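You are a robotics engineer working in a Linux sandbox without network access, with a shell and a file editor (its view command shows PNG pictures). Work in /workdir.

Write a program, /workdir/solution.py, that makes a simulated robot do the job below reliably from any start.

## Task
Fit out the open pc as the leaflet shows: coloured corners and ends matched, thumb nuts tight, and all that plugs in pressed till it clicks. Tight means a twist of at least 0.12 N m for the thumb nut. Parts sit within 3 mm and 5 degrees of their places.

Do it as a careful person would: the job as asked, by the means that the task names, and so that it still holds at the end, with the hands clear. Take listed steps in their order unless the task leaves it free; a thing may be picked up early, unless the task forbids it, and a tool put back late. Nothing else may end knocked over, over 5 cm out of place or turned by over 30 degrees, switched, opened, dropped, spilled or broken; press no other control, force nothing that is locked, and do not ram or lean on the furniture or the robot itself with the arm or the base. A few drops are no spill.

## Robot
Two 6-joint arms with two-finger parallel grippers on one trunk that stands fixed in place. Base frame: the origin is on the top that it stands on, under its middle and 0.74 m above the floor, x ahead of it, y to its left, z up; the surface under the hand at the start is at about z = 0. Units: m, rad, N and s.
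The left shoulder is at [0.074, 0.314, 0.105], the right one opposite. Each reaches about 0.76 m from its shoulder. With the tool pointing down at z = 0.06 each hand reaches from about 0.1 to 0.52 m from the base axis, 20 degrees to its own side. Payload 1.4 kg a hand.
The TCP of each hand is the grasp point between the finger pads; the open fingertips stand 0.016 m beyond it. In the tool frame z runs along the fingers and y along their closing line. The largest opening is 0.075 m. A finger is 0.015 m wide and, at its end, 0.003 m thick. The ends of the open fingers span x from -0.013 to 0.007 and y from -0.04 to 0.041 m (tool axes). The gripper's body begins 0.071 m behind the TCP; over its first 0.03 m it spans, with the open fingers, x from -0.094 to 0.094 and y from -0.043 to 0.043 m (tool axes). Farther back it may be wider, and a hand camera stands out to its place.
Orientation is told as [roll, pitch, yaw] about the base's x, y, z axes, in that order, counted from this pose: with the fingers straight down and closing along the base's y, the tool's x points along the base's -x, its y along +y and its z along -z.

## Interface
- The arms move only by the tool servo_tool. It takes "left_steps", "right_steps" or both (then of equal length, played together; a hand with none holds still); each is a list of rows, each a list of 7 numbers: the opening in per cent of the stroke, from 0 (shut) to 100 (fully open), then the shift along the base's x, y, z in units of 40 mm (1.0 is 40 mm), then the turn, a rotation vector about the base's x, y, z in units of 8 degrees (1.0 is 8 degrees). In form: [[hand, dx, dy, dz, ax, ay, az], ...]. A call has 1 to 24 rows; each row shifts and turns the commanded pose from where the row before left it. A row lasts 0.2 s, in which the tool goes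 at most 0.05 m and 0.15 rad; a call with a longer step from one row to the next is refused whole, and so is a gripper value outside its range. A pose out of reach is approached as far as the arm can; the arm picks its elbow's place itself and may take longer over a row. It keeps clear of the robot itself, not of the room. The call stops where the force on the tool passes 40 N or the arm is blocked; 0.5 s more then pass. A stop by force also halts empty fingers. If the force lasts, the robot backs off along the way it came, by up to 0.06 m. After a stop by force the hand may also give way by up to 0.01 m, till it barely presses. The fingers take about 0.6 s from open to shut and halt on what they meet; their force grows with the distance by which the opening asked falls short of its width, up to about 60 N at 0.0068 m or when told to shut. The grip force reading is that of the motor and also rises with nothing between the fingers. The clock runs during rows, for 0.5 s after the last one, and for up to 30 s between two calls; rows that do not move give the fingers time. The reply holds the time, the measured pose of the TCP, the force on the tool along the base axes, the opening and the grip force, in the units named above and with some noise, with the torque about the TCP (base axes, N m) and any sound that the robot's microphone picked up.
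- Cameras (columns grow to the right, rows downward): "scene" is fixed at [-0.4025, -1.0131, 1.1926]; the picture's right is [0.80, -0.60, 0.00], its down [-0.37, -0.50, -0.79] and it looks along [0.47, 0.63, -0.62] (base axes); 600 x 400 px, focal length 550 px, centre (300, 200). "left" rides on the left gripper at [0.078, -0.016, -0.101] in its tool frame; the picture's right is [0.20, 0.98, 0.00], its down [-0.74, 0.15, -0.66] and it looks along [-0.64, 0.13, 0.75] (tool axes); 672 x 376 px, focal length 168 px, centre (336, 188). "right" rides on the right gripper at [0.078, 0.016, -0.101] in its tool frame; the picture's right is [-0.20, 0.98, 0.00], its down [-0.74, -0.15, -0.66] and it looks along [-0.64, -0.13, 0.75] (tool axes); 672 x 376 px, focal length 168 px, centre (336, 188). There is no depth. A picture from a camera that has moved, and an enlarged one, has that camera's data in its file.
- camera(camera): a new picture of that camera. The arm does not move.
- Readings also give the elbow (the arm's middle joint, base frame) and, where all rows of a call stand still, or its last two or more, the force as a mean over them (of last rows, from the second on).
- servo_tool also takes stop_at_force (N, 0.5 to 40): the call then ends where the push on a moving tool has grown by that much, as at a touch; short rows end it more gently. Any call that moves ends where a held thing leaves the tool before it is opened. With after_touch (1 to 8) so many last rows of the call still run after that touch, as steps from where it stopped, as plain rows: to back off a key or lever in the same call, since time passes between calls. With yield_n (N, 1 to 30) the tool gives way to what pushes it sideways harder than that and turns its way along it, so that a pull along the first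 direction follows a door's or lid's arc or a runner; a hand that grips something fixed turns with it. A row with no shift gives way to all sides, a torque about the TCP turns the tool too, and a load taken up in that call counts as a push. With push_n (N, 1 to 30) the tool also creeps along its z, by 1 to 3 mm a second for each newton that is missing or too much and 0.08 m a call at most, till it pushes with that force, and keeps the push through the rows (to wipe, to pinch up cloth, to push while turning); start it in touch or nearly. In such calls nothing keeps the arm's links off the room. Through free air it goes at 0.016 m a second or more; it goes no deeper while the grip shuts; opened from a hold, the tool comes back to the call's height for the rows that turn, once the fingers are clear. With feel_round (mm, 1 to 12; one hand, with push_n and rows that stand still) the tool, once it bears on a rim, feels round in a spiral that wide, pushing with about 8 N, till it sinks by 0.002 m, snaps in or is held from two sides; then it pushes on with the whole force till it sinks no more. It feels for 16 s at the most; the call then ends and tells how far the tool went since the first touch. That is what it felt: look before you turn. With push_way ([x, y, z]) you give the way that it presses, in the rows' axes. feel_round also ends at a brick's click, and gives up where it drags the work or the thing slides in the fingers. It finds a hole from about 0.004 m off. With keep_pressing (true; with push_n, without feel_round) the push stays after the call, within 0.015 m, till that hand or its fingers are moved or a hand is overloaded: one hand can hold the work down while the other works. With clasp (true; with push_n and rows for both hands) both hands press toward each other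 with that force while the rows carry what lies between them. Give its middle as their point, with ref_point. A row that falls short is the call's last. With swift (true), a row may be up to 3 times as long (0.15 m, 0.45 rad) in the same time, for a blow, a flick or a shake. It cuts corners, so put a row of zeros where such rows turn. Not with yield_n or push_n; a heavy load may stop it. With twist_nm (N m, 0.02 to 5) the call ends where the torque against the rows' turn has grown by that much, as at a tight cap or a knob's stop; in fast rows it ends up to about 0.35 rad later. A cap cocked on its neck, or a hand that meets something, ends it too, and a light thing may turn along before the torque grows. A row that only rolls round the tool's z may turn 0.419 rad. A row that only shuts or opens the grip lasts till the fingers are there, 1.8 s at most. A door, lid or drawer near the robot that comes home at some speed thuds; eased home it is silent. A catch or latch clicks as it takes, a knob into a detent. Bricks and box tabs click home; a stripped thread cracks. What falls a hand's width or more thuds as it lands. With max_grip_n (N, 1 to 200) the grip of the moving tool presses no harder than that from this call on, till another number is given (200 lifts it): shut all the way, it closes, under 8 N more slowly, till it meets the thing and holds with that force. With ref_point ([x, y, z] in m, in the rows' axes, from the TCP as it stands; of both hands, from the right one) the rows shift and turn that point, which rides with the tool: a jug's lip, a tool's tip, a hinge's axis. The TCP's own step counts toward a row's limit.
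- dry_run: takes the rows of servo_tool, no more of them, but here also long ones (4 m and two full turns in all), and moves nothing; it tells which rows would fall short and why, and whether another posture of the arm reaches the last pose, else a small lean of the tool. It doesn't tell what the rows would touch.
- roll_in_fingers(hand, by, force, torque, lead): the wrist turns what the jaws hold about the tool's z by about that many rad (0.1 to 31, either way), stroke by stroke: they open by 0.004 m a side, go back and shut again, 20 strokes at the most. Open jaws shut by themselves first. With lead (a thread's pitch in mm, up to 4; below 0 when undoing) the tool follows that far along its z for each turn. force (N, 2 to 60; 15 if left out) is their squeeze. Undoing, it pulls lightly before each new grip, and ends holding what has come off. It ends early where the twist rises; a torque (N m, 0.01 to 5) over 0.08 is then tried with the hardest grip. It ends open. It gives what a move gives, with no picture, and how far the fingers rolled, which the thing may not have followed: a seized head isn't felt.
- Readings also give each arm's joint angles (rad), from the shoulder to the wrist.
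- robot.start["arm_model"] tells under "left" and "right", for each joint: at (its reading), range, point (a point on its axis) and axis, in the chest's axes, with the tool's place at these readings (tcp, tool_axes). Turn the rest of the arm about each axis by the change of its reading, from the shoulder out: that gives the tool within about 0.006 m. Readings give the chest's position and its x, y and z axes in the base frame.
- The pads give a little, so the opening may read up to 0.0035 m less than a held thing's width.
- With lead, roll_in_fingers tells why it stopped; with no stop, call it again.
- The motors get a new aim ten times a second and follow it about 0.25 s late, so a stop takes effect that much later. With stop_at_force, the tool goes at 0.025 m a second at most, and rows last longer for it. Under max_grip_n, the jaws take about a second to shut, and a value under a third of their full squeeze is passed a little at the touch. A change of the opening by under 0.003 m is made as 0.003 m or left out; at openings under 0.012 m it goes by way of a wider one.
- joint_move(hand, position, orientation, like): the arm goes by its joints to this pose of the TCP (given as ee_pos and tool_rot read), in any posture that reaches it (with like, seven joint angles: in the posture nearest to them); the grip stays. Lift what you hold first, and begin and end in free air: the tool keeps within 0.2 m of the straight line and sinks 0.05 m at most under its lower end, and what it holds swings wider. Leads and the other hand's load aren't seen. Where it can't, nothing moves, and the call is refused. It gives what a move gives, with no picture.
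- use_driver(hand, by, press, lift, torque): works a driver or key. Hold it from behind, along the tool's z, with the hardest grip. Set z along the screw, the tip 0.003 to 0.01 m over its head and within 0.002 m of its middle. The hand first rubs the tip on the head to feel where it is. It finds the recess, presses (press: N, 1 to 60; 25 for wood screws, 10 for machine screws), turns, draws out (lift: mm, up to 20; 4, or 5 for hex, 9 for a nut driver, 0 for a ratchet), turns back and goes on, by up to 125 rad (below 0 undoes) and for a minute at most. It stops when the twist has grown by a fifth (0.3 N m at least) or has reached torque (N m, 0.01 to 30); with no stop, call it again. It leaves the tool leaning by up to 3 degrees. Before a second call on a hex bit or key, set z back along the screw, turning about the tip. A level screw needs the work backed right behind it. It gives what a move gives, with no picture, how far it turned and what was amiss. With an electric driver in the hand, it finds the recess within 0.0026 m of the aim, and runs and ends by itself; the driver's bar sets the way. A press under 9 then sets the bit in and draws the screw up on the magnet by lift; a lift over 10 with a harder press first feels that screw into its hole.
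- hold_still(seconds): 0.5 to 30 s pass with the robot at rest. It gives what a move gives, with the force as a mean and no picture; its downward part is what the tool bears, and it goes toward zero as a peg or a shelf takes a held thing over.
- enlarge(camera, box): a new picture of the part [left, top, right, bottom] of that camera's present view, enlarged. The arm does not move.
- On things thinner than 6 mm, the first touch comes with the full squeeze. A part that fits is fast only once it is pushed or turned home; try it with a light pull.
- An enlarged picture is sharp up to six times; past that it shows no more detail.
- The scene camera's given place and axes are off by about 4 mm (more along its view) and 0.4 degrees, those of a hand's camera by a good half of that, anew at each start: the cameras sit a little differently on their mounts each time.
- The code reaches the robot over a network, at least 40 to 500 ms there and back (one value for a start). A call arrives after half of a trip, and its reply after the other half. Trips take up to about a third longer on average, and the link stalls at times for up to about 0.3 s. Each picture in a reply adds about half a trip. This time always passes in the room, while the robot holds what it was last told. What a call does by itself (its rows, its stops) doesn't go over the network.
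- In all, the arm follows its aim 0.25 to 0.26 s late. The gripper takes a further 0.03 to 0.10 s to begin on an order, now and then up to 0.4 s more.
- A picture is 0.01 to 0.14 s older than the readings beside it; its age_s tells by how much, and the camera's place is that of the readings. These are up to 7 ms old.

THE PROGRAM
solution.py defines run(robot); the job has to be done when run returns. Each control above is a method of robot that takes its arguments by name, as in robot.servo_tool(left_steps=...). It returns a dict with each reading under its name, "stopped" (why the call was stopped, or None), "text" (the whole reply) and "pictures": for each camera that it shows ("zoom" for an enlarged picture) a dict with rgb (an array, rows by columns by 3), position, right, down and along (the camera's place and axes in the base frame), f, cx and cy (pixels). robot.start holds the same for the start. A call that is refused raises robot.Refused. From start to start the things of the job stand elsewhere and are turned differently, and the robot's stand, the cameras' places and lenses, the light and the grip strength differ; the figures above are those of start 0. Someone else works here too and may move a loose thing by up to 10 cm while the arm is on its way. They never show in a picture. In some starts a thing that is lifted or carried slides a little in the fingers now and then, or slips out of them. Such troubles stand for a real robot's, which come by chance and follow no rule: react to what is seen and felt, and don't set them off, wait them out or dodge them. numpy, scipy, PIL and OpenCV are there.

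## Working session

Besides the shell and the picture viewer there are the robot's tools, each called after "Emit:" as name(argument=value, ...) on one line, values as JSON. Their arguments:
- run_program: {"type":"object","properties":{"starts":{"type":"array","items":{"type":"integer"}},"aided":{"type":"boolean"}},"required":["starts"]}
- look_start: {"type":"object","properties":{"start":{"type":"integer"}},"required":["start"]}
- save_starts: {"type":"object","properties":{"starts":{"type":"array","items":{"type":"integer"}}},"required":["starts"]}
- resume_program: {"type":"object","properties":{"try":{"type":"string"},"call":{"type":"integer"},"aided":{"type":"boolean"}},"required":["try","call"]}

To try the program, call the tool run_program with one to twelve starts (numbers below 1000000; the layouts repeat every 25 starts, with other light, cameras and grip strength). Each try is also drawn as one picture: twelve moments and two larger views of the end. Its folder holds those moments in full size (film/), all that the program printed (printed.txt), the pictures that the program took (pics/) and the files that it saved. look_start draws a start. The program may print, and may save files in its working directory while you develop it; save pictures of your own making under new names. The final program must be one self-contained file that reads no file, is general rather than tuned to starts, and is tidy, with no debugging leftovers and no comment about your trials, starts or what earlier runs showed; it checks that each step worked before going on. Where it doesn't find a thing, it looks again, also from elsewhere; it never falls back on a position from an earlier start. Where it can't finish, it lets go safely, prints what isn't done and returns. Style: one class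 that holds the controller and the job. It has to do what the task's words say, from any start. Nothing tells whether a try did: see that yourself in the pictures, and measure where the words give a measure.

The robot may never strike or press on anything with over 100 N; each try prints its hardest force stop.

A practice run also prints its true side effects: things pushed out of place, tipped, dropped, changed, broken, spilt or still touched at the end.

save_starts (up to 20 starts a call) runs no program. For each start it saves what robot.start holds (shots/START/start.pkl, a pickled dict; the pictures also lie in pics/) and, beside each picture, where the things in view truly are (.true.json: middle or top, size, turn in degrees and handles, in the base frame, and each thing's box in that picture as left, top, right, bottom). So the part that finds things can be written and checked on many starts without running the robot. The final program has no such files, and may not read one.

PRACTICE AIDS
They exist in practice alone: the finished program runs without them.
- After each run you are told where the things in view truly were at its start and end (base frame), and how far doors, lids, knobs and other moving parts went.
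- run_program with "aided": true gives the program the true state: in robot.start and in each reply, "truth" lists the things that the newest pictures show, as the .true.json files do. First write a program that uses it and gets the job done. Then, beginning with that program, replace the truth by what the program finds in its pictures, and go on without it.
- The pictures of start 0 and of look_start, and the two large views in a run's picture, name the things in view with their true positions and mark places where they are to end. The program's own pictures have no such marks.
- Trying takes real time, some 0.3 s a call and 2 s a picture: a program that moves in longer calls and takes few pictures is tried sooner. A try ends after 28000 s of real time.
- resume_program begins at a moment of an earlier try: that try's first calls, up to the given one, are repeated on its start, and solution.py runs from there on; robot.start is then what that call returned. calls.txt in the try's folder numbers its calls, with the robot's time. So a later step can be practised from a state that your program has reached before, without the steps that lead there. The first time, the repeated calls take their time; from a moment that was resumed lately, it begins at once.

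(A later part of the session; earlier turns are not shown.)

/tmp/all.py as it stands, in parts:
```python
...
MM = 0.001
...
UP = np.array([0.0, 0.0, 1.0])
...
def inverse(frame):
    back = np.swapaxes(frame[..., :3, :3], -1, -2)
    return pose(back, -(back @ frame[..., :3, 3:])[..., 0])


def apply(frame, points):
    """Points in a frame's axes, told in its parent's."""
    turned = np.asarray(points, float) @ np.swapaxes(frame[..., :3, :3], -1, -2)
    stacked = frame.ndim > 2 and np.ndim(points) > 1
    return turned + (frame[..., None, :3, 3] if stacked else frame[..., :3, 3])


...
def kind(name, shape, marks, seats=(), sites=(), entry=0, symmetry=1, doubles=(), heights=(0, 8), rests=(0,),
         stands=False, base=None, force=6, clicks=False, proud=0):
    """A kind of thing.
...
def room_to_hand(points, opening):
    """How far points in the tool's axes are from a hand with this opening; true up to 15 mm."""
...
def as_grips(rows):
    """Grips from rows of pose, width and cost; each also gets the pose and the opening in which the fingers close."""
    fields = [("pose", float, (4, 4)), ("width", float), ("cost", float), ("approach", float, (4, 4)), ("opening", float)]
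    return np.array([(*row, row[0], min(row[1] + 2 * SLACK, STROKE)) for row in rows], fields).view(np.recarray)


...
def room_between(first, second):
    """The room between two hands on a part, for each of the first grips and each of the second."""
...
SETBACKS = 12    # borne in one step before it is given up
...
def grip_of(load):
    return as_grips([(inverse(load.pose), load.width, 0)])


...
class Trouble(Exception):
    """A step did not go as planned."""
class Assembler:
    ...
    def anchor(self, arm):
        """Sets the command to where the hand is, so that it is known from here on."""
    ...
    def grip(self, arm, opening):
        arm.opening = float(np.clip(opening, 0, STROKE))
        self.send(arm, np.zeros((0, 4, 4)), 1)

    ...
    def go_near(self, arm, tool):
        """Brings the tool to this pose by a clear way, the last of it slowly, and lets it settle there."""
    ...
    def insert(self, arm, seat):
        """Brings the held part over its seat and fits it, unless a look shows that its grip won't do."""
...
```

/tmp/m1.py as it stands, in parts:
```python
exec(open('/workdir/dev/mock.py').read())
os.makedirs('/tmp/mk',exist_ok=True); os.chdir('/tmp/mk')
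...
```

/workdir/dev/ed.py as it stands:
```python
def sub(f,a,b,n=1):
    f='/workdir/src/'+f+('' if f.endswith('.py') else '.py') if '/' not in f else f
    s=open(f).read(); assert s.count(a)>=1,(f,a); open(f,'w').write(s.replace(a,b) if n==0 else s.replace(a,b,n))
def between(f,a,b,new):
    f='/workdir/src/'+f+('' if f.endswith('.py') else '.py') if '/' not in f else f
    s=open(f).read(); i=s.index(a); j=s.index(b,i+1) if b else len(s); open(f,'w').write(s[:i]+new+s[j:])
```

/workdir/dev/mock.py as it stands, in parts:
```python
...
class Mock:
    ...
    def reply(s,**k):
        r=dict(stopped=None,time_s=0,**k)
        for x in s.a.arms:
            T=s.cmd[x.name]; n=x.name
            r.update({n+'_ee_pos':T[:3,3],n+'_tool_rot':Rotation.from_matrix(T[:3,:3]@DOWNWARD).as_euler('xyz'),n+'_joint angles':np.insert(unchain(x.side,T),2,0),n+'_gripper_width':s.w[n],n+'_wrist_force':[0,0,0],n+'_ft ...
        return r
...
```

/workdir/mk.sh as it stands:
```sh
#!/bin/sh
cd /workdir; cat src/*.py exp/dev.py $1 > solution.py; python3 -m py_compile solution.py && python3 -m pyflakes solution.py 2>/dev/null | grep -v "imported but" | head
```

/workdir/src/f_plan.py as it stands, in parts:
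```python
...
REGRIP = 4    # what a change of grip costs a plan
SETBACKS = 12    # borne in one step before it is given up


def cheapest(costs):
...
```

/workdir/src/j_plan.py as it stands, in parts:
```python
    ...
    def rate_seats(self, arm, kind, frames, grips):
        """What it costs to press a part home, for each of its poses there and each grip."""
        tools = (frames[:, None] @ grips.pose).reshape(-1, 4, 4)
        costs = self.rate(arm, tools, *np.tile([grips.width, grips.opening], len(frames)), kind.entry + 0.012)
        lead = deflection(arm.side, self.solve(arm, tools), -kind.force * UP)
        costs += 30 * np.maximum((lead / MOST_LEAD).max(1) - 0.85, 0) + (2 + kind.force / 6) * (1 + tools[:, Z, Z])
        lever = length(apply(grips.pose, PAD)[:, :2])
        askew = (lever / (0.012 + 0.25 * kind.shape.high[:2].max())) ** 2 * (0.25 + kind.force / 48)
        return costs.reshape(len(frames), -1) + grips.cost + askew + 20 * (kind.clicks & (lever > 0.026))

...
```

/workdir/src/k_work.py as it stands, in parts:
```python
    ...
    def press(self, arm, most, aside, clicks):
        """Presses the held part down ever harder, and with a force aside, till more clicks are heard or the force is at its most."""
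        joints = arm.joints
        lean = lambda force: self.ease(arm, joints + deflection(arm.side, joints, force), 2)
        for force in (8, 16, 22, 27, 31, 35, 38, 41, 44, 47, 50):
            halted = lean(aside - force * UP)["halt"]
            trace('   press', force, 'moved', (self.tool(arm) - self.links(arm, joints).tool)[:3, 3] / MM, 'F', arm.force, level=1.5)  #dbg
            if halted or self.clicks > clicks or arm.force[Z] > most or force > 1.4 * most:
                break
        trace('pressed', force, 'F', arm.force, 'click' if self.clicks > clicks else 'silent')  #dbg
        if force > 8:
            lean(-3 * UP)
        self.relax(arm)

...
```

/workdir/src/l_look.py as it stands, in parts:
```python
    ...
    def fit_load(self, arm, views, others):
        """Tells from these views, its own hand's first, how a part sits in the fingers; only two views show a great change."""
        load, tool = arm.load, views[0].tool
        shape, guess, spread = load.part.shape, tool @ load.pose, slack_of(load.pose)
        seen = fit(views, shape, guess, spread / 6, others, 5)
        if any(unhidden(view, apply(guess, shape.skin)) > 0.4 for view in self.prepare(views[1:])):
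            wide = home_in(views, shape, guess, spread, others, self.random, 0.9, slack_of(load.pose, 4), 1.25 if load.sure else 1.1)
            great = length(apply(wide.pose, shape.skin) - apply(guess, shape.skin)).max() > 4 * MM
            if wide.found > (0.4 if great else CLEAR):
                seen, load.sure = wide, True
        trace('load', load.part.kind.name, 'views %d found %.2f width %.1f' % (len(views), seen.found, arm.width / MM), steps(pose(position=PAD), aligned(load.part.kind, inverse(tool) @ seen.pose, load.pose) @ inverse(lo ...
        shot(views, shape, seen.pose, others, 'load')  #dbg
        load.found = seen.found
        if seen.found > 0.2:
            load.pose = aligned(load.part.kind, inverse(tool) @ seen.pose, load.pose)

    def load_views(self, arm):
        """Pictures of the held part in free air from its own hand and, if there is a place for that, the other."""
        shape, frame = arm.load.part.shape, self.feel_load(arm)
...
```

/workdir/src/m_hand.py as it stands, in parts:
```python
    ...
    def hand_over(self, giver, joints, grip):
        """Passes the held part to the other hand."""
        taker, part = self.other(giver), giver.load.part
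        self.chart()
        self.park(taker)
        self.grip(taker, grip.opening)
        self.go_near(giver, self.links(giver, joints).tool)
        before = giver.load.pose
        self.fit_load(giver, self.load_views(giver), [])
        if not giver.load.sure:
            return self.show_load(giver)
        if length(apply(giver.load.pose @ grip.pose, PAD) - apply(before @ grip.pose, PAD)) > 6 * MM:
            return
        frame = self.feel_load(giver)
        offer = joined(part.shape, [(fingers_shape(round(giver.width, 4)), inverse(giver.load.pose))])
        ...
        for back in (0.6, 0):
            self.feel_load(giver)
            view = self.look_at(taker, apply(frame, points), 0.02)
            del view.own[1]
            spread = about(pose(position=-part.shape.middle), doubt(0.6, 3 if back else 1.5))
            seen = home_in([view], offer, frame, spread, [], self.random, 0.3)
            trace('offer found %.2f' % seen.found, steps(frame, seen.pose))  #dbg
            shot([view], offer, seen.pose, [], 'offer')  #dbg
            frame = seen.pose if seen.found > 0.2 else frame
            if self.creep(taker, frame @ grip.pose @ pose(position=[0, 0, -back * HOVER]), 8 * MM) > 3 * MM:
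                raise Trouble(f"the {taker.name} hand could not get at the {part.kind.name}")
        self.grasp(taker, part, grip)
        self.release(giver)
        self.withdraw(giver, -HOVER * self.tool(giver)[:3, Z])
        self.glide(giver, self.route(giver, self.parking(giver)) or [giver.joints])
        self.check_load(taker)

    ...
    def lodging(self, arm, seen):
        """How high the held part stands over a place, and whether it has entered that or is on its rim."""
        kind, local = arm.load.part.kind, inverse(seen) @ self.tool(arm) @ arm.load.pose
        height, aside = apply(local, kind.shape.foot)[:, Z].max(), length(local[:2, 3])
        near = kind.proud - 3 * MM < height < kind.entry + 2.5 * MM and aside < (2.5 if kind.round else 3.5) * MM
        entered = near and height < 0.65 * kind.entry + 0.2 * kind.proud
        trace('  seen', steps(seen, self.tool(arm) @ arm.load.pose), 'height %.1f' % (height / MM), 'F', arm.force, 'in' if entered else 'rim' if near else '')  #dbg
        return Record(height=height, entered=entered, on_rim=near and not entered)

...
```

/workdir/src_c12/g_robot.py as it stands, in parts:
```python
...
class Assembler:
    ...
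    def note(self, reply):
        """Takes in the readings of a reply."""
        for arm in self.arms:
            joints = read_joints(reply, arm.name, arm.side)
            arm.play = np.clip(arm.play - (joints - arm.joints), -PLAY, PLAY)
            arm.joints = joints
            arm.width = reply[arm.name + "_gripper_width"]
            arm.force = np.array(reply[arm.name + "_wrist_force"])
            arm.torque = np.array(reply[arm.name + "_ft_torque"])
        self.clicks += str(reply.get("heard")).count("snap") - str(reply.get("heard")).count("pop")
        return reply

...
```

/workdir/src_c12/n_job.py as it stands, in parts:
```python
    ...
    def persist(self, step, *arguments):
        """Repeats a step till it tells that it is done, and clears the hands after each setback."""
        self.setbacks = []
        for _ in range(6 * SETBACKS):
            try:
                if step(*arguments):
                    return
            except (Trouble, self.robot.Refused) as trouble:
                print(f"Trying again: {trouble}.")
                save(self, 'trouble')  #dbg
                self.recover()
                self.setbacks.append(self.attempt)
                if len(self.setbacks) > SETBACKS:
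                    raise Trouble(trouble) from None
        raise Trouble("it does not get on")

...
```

```bash
cd /workdir; python3 - <<'EOF'
import glob,re
for f in sorted(glob.glob('runs/04[2-5]_*/log.txt')):
    L=open(f).read().split('\n'); prev=None
    for i,l in enumerate(L):
        m=re.match(r'\[(\d+)\]\s+press (\d+) moved.* F \[(.*)\]',l)
        if m:
            z=float(m[3].split()[2]); 
            if int(m[2])>8 and prev is not None and z<prev-3 and 'click' not in L[i+1]:
                print(f[5:17]); print('\n'.join(x[:130] for x in L[i-2:i+5] if 'register' not in x))
            prev=z
EOF
```

```text
042_start21/
[1089] STOPPED stopped in row 5 (left hand): the arm was blocked; the commanded pose is now the measured one
[1090] anchored [ 0.1 -0.  -0.2 -0.5 -0.1 -0.4] F [ 0.1 -0.4  0.7]
[1090]    press 35 moved [-1.3 -1.3 -1.3] F [ 0.1 -0.4  0.7]
[1090] pressed 35 F [ 0.1 -0.4  0.7] silent
[1095] load memory module views 2 found 0.45 width 6.0 [ 0.2 -0.3  0.  -0.1  0.1  0.2]
042_start21/
[1122] STOPPED stopped in row 5 (left hand): the arm was blocked; the commanded pose is now the measured one
[1123] anchored [ 0.1 -0.  -0.3 -0.8  0.4  0.1] F [-4.9  5.4 -2.2]
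[1123]    press 35 moved [-0.1 -0.1 -2.3] F [-4.9  5.4 -2.2]
[1123] pressed 35 F [-4.9  5.4 -2.2] silent
[1128] load memory module views 2 found 0.48 width 6.0 [ 0.2 -0.5  0.2 -0.1 -0.   0.2]
042_start21/
[1178] STOPPED stopped in row 5 (left hand): the arm was blocked; the commanded pose is now the measured one
[1179] anchored [ 0.1 -0.1  0.1  1.  -1.1 -0.6] F [-5.5  6.4 -1.3]
[1179]    press 35 moved [-1.2 -0.5 -2.8] F [-5.5  6.4 -1.3]
[1179] pressed 35 F [-5.5  6.4 -1.3] silent
[1184] load memory module views 2 found 0.45 width 6.0 [ 0.3 -0.4  0.6 -0.1  0.   0. ]
042_start23/
[2201] STOPPED stopped in row 6 (left hand): the arm was blocked; the commanded pose is now the measured one
[2202] anchored [ 0.1 -0.1 -0.  -0.8 -0.2 -0.4] F [ 4.3 -5.8  2.3]
[2202]    press 41 moved [-2.4 -0.7 -0.3] F [ 4.3 -5.8  2.3]
[2202] pressed 41 F [ 4.3 -5.8  2.3] silent
[2207] load disk drive views 2 found 0.55 width 8.8 [ 0.3 -9.4  0.7  1.3 -0.5 -2.3]
042_start23/
[2244] STOPPED stopped in row 5 (left hand): the force on the tool passed its limit at 42 N (the readings are from after the stop)
[2245] anchored [-0.  -0.2 -0.1 -0.7  0.4 -0.2] F [-0.7  0.5 -1. ]
[2245]    press 38 moved [-1.5  0.5  0.7] F [-0.7  0.5 -1. ]
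[2245] pressed 38 F [-0.7  0.5 -1. ] silent
== 10.0 power supply
[2249] plan power supply holds [0, 14] ends [0.7 0.6] cost 1.2 right insert
[2255] inspect power supply found 0.77 look 0.44 [-0.1 -0.   0.1 -1.8  3.6 -2.3] at [ 565.2 -238.3   -2.3] rivals 
042_start43/
[941] STOPPED stopped in row 6 (left hand): the force on the tool passed its limit at 40 N (the readings are from after the stop);
[942] anchored [-0.   0.1 -0.2  1.5  0.1 -0.9] F [-0.8 -0.3 -1.2]
[942]    press 44 moved [-0.2  0.6  1.4] F [-0.8 -0.3 -1.2]
[942] pressed 44 F [-0.8 -0.3 -1.2] silent
[947] load red cooler fan views 2 found 0.59 width 55.1 [-0.4 -0.3 -0.2 -0.7 -0.1  1.2]
042_start43/
[1165] STOPPED stopped in row 5 (left hand): the force on the tool passed its limit at 40 N (the readings are from after the stop)
[1166] anchored [-0.1  0.3 -0.1  2.1  0.5 -1. ] F [-3.6  0.6  0.7]
[1166]    press 41 moved [2.9 5.7 2.5] F [-3.6  0.6  0.7]
[1166] pressed 41 F [-3.6  0.6  0.7] silent
[1171] load red cooler fan views 2 found 0.59 width 55.1 [ 0.   0.1  0.   0.1  0.  -0.1]
042_start43/
[1225] STOPPED stopped in row 6 (left hand): the force on the tool passed its limit at 40 N (the readings are from after the stop)
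[1226] anchored [-0.1  0.2 -0.1  1.   0.3 -1.1] F [-1.1 -1.7  0.1]
[1226]    press 44 moved [1.  0.7 0.8] F [-1.1 -1.7  0.1]
[1226] pressed 44 F [-1.1 -1.7  0.1] silent
[1231] load red cooler fan views 2 found 0.54 width 55.1 [ 0.2  0.   0.   0.1  0.  -0.2]
042_start43/
[1554] STOPPED stopped in row 5 (left hand): the force on the tool passed its limit at 40 N (the readings are from after the stop)
[1555] anchored [-0.1  0.2 -0.1  0.6  0.5 -0.6] F [-1.7  0.4 -0.1]
[1555]    press 44 moved [0.2 1.  0.7] F [-1.7  0.4 -0.1]
[1555] pressed 44 F [-1.7  0.4 -0.1] silent
[1559] load small heat sink views 1 found 0.12 width 29.1 [-0.  -1.1 -0.   0.  -0.  -0.6]
[1567] touch [-0.   0.1  0.2  2.5  1.8  3.9] F [-0.9  0.1  8.6] 
042_start43/
[1577] STOPPED stopped in row 5 (left hand): the force on the tool passed its limit at 40 N (the readings are from after the stop)
[1578] anchored [-0.2  0.1 -0.   0.3  1.1 -0.5] F [-0.3 -1.1  0.9]
[1578]    press 44 moved [ 3.9 -1.7  0.5] F [-0.3 -1.1  0.9]
[1578] pressed 44 F [-0.3 -1.1  0.9] silent
[1582] load small heat sink views 1 found 0.12 width 29.1 [ 0.  -0.7 -0.1 -0.  -0.  -0.6]
[1590] touch [ 0.1 -0.1  0.2 -1.  -2.2  3.2] F [-2.4  1.   7.7] 
042_start43/
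[1637] STOPPED stopped in row 6 (left hand): the force on the tool passed its limit at 40 N (the readings are from after the stop)
[1638] anchored [-0.2  0.1 -0.2  0.7  0.7 -0.9] F [-0.6  0.  -1. ]
[1638]    press 44 moved [ 0.9 -1.8  0.9] F [-0.6  0.  -1. ]
[1638] pressed 44 F [-0.6  0.  -1. ] silent
[1642] load small heat sink views 1 found 0.11 width 29.1 [-0.  -0.2 -0.  -0.2 -0.  -0.7]
[1652] touch [ 0.1  0.1  0.1 -1.6  1.9  3.4] F [-2.8  0.7  8.7] 
042_start43/
[2061] STOPPED stopped in row 5 (left hand): the force on the tool passed its limit at 40 N (the readings are from after the stop)
[2062] anchored [ 0.1  0.1 -0.   0.  -0.4 -0.5] F [-0.9 -0.1  1. ]
[2062]    press 47 moved [ 0.7 -1.2 -0.5] F [-0.9 -0.1  1. ]
[2062] pressed 47 F [-0.9 -0.1  1. ] silent
[2067] load network card views 2 found 0.13 width 9.6 [-0.2  0.1 -0.3 -0.5 -0.3 -2.9]
043_start25/
[1375] STOPPED stopped in row 6 (left hand): the arm was blocked; the commanded pose is now the measured one
[1376] anchored [ 0.2 -0.3  0.1 -0.9 -0.3 -0.7] F [-1.2  1.9  0.1]
[1376]    press 38 moved [ 0.4 -1.3 -1.9] F [-1.2  1.9  0.1]
[1376] pressed 38 F [-1.2  1.9  0.1] silent
[1381] load memory module views 2 found 0.48 width 6.2 [-0.1  2.  -0.4  0.1  0.  -0.3]
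043_start25/
[1455] STOPPED stopped in row 5 (left hand): the arm was blocked; the commanded pose is now the measured one
[1456] anchored [ 0.1 -0.2 -0.1 -0.4 -0.7 -1. ] F [ 6.9 -2.4  2.2]
[1456]    press 41 moved [-0.1 -1.2 -5.2] F [ 6.9 -2.4  2.2]
[1456] pressed 41 F [ 6.9 -2.4  2.2] silent
[1461] load memory module views 2 found 0.48 width 6.2 [-0.1  1.5 -0.1  0.2  0.  -0.2]
043_start25/
[1646] STOPPED stopped in row 6 (left hand): the arm was blocked; the commanded pose is now the measured one
[1647] anchored [-0.  -0.  -0.2 -0.8  1.4 -0.7] F [-4.3  2.3 -1.8]
[1647]    press 38 moved [ 1.2  1.7 -3.7] F [-4.3  2.3 -1.8]
[1647] pressed 38 F [-4.3  2.3 -1.8] silent
[1652] load memory module views 2 found 0.47 width 6.2 [-0.   1.8 -0.6  0.1 -0.  -0.2]
043_start26/
[1408] STOPPED stopped in row 4 (right hand): the force on the tool passed its limit at 41 N (the readings are from after the stop
[1409] anchored [ 0.1 -0.1 -0.  -0.6 -0.8 -1.1] F [-1.5  0.  -0.1]
[1409]    press 47 moved [-0.2 -0.1 -2.5] F [-1.5  0.  -0.1]
[1409] pressed 47 F [-1.5  0.  -0.1] silent
[1413] PC MOVED [ 0.   0.  -1.  -3.6 -1.7  0. ]
043_start26/
[1446] STOPPED stopped in row 6 (right hand): the arm was blocked; the commanded pose is now the measured one
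[1447] anchored [ 0.  -0.1  0.3 -1.2 -1.6 -0.9] F [-0.3  0.5 -1.7]
[1447]    press 47 moved [-0.4 -1.2 -2.7] F [-0.3  0.5 -1.7]
[1447] pressed 47 F [-0.3  0.5 -1.7] silent
[1452] load memory module views 2 found 0.44 width 5.9 [-0.2 -0.1 -0.2  0.1  0.  -0.3]
043_start29/
[927] STOPPED stopped in row 5 (right hand): the arm was blocked; the commanded pose is now the measured one
[928] anchored [ 0.3 -0.4  0.2 -0.3 -0.3 -0.4] F [-0.6 -0.8 -1. ]
[928]    press 35 moved [1.4 0.9 1.7] F [-0.6 -0.8 -1. ]
[928] pressed 35 F [-0.6 -0.8 -1. ] silent
[933] load small heat sink views 2 found 0.33 width 29.0 [-0.  -0.3  0.1  0.  -0.  -0. ]
043_start31/
[1589] STOPPED stopped in row 6 (right hand): the arm was blocked; the commanded pose is now the measured one
[1590] anchored [ 0.1 -0.1 -0.  -1.   0.4 -1. ] F [ 2.1  0.9 -2.1]
[1590]    press 35 moved [-1.8  1.1  0.3] F [ 2.1  0.9 -2.1]
[1590] pressed 35 F [ 2.1  0.9 -2.1] silent
[1595] load graphics card views 2 found 0.45 width 14.1 [ 0.8 -0.1 -0.5 -1.2 -0.1 -0.4]
043_start34/
[1080] STOPPED stopped in row 5 (left hand): the arm was blocked; the commanded pose is now the measured one
[1081] anchored [ 0.1 -0.2  0.1 -0.5 -0.5 -0.5] F [ 1.8 -2.   0.6]
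[1081]    press 41 moved [ 1.  -0.3 -3.6] F [ 1.8 -2.   0.6]
[1081] pressed 41 F [ 1.8 -2.   0.6] silent
[1086] load memory module views 2 found 0.47 width 6.2 [ 0.2  2.5  0.   0.3 -0.  -0.3]
043_start34/
[1192] STOPPED stopped in row 6 (left hand): the arm was blocked; the commanded pose is now the measured one
[1193] anchored [ 0.  -0.1 -0.2 -0.6  0.1 -0.8] F [ 0.8 -1.  -0.5]
[1193]    press 41 moved [ 0.6 -0.1 -4.8] F [ 0.8 -1.  -0.5]
[1193] pressed 41 F [ 0.8 -1.  -0.5] silent
[1198] load memory module views 2 found 0.47 width 6.2 [ 0.3  2.  -0.1  0.1 -0.  -0.8]
043_start34/
[1228] STOPPED stopped in row 6 (left hand): the arm was blocked; the commanded pose is now the measured one
[1229] anchored [ 0.  -0.1 -0.  -0.6  0.5 -0.4] F [-0.6 -0.1 -0.5]
[1229]    press 41 moved [ 1.5  0.6 -4.2] F [-0.6 -0.1 -0.5]
[1229] pressed 41 F [-0.6 -0.1 -0.5] silent
[1234] load memory module views 2 found 0.47 width 6.2 [ 0.2  2.4  0.1  0.2 -0.  -0.3]
043_start34/
[1264] STOPPED stopped in row 3 (left hand): the force on the tool passed its limit at 40 N (the readings are from after the stop)
[1265] anchored [ 0.  -0.1 -0.1 -0.4 -0.1 -0.4] F [ 3.5 -1.8  1.5]
[1265]    press 35 moved [ 1.  -0.6 -3.2] F [ 3.5 -1.8  1.5]
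[1265] pressed 35 F [ 3.5 -1.8  1.5] silent
[1270] load memory module views 2 found 0.48 width 6.2 [ 0.1  2.1  0.   0.2 -0.  -0.4]
043_start34/
[1413] STOPPED stopped in row 5 (left hand): the arm was blocked; the commanded pose is now the measured one
[1414] anchored [ 0.1 -0.1 -0.  -0.4 -0.4 -0.4] F [-2.3  2.  -0.5]
[1414]    press 44 moved [ 0.6 -0.1 -4.1] F [-2.3  2.  -0.5]
[1414] pressed 44 F [-2.3  2.  -0.5] silent
[1419] load memory module views 2 found 0.47 width 6.2 [-0.2  1.7  0.   0.2  0.  -0.3]
045_start25/
[164] STOPPED stopped in row 6 (left hand): the arm was blocked; the commanded pose is now the measured one
[165] anchored [-0.1 -0.2 -0.  -0.6  0.3 -0.5] F [-4.1  2.6 -2.7]
[165]    press 38 moved [-0.2 -0.6 -0.5] F [-4.1  2.6 -2.7]
[165] pressed 38 F [-4.1  2.6 -2.7] silent
[170] load memory module views 2 found 0.45 width 6.2 [ 0.   0.3 -0.1  0.  -0.1 -0.1]
045_start25/
[203]    press 35 moved [ -3.7   1.  -11.7] F [ 0.6  1.2 31.3]
[204]    press 38 moved [ -4.2   1.3 -12.4] F [-0.3  0.7 33.2]
[205]    press 41 moved [-0.5 -0.5 -1.3] F [ 2.3 -0.5  6.7]
[206]    press 44 moved [-1.  -0.2 -1.7] F [ 1.2 -0.7  7.5]
[207]    press 47 moved [-1.3 -0.1 -2. ] F [ 4.1 -0.7 10.3]
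[208]    press 50 moved [-2.6  0.6 -2.6] F [ 1.7  0.1 10.4]
[208] pressed 50 F [ 1.7  0.1 10.4] silent
045_start26/
[145] STOPPED stopped in row 5 (right hand): the force on the tool passed its limit at 40 N (the readings are from after the stop)
[146] anchored [ 0.1 -0.1 -0.1  0.3  0.4 -1.1] F [-0.7 -0.5 -2.3]
[146]    press 44 moved [ 0.4 -1.1 -0.9] F [-0.7 -0.5 -2.3]
[146] pressed 44 F [-0.7 -0.5 -2.3] silent
[151] load memory module views 2 found 0.44 width 6.3 [-0.1  0.5 -0.1  0.1 -0.  -0.2]
045_start34/
[166] STOPPED stopped in row 6 (left hand): the arm was blocked; the commanded pose is now the measured one
[167] anchored [ 0.  -0.1 -0.1 -0.5  0.5 -0.5] F [-4.7  0.4 -1.7]
[167]    press 41 moved [-0.4 -1.7 -1.2] F [-4.7  0.4 -1.7]
[167] pressed 41 F [-4.7  0.4 -1.7] silent
[172] load memory module views 2 found 0.48 width 6.2 [-0.1  0.9 -0.2  0.   0.   0.1]
045_start34/
[207] STOPPED stopped in row 6 (left hand): the arm was blocked; the commanded pose is now the measured one
[208] anchored [-0.  -0.1 -0.  -0.5  0.2 -0.7] F [ 2.5 -0.7  1.5]
[208]    press 41 moved [-0.6 -1.4 -0.6] F [ 2.5 -0.7  1.5]
[208] pressed 41 F [ 2.5 -0.7  1.5] silent
[213] load memory module views 2 found 0.46 width 6.2 [-0.1  0.4 -0.3  0.   0.1  0. ]
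045_start34/
[288] STOPPED stopped in row 4 (left hand): the arm was blocked; the commanded pose is now the measured one
[289] anchored [ 0.1 -0.3 -0.1 -1.3  0.1 -0.8] F [-2.9  0.1 -2.1]
[289]    press 41 moved [ 1.7 -4.1  1.4] F [-2.9  0.1 -2.1]
[289] pressed 41 F [-2.9  0.1 -2.1] silent
[294] load memory module views 2 found 0.50 width 6.2 [ 0.8  0.6 -0.4  0.3 -0.2 -0.1]
```

```bash
cd /workdir; cat > /tmp/e2.py <<'EOF'
import sys; sys.path.insert(0,'/workdir/dev')
from ed import *
sub('j_plan','''        return costs.reshape(len(frames), -1) + grips.cost + askew + 20 * (kind.clicks & (lever > 0.026))''',
'''        jams = 0.13 / kind.entry * (kind.clicks & (lever > 0.026))
        return costs.reshape(len(frames), -1) + grips.cost + askew + jams''')
sub('k_work','''            halted = lean(aside - force * UP)["halt"]
''','''            borne = arm.force[Z]
            halted = lean(aside - force * UP)["halt"] or (force > 31 and arm.force[Z] < borne - 12)
''')
sub('k_work','''        if force > 8:
            lean(-3 * UP)
''','''        if force > 31:
            self.anchor(arm)
        elif force > 8 and not halted:
            lean(-3 * UP)
''')
sub('m_hand','''        near = kind.proud - 3 * MM < height <''','''        near = kind.proud - (6 if kind.clicks else 3) * MM < height <''')
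sub('m_hand','''        self.grip(taker, grip.opening)
        self.go_near(giver''','''        wider = as_grips([(grip.pose, grip.width + 0.01, 0)])
        room = min(room_between(grip_of(giver.load), wider).min(),
                   room_to_hand(apply(inverse(grip.pose), part.kind.skin), wider.opening[0]).min())
        self.grip(taker, wider.opening[0] if room > MM else grip.opening)
        self.go_near(giver''')
sub('m_hand','''            frame = seen.pose if seen.found > 0.2 else frame
''','''            if seen.found > 0.2:
                frame = seen.pose
            elif not back:
                raise Trouble(f"the {taker.name} hand could not make out the {part.kind.name}")
''')
sub('g_robot','''        self.clicks += str''','''        self.time = reply["time_s"]
        self.clicks += str''')
sub('n_job','''        for _ in range(6 * SETBACKS):
            try:''','''        for _ in range(6 * SETBACKS):
            if self.time > PATIENCE:
                break
            try:''')
sub('f_plan','''SETBACKS = 12    # borne in one step before it is given up
''','''SETBACKS = 12    # borne in one step before it is given up
PATIENCE = 7200    # s, after which the job is given up
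''')
EOF
python3 /tmp/e2.py; grep -h "offer found" runs/04[2-5]_*/log.txt | awk '{print $4}' | sort | uniq -c | head -30 | tr '\n' ' '; cat /tmp/m1.py; grep -n "SLACK =" src/*.py
```

```text
      1 0.10       3 0.18       2 0.20       1 0.21       3 0.22       1 0.23       1 0.25       5 0.26       2 0.27       1 0.28       1 0.29       3 0.30       3 0.31       5 0.32       5 0.33      12 0.34      10 0.35       8 0.36       5 0.37      12 0.38       9 0.39       9 0.40       7 0.41      13 0.42      20 0.43      14 0.44      19 0.45      17 0.46      12 0.47      17 0.48 exec(open('/workdir/dev/mock.py').read())
os.makedirs('/tmp/mk',exist_ok=True); os.chdir('/tmp/mk')
a,m=mocked('043_start26/state_*stock.pkl'); print(job(a,[(6,0)],300,600))
src/e_arm.py:16:SLACK = 0.005    # between each open finger and a part
```

```bash
cd /workdir; timeout 500 python3 /tmp/m1.py 2>&1 | tail -15 | cut -c1-200; nproc; free -g; df -h /workdir | tail -1
```

```text
[42] offer found 0.76 [ 0.1  0.1  0.  -0.5 -1.   0.1]
[46] offer found 0.76 [ 0.1  0.  -0.2  0.9  0.7  0.7]
[54] load memory module views 1 found 0.73 width 5.6 [ 0.  -0.1 -0.  -0.1  0.  -0.1]
[54] plan memory module holds [1] ends [14.1  0.4] cost 0.9 right insert
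[62]    register right found 0.73 [-0.   0.   0.1] [-0.3  0.5 -0.2]
[63]    register left found 0.78 [ 0.   0.  -0.1] [-1.  -0.7 -0.3]
[63] load memory module views 2 found 0.83 width 5.6 [-0.  -0.1 -0.  -0.   0.  -0.1]
[65]    register right found 0.74 [0. 0. 0.] [-0.1  0.1 -0.2]
[66]    register left found 0.76 [ 0.   0.  -0.1] [-1.1 -0.7 -0.3]
[66] load memory module views 2 found 0.81 width 5.6 [ 0. -0. -0.  0.  0. -0.]
[71] touch [-0.  -0.  -0.   0.  -0.  -2.5] F [0 0 0] click
[76] anchored [-0.  0. -0.  0. -0. -0.] F [0 0 0]
[79] anchored [ 0.  0. -0.  0.  0.  0.] F [0 0 0]
audit pct 50 90 99 [0. 0. 0. 0. 0. 0.]
RESULT 6.0:74 calls 80 time 0 cpu 27
2
               total        used        free      shared  buff/cache   available
Mem:               3           0           2           0           0           3
Swap:              0           0           0
/dev/vda        252G   11G   71G  14% /
```

```bash
cd /workdir; cp -r src src_c13; cat exp/full.py; ./mk.sh exp/full.py
```

```text
def run(robot):
    quietly(lambda: fresh(robot,per=420,total=2300))
```

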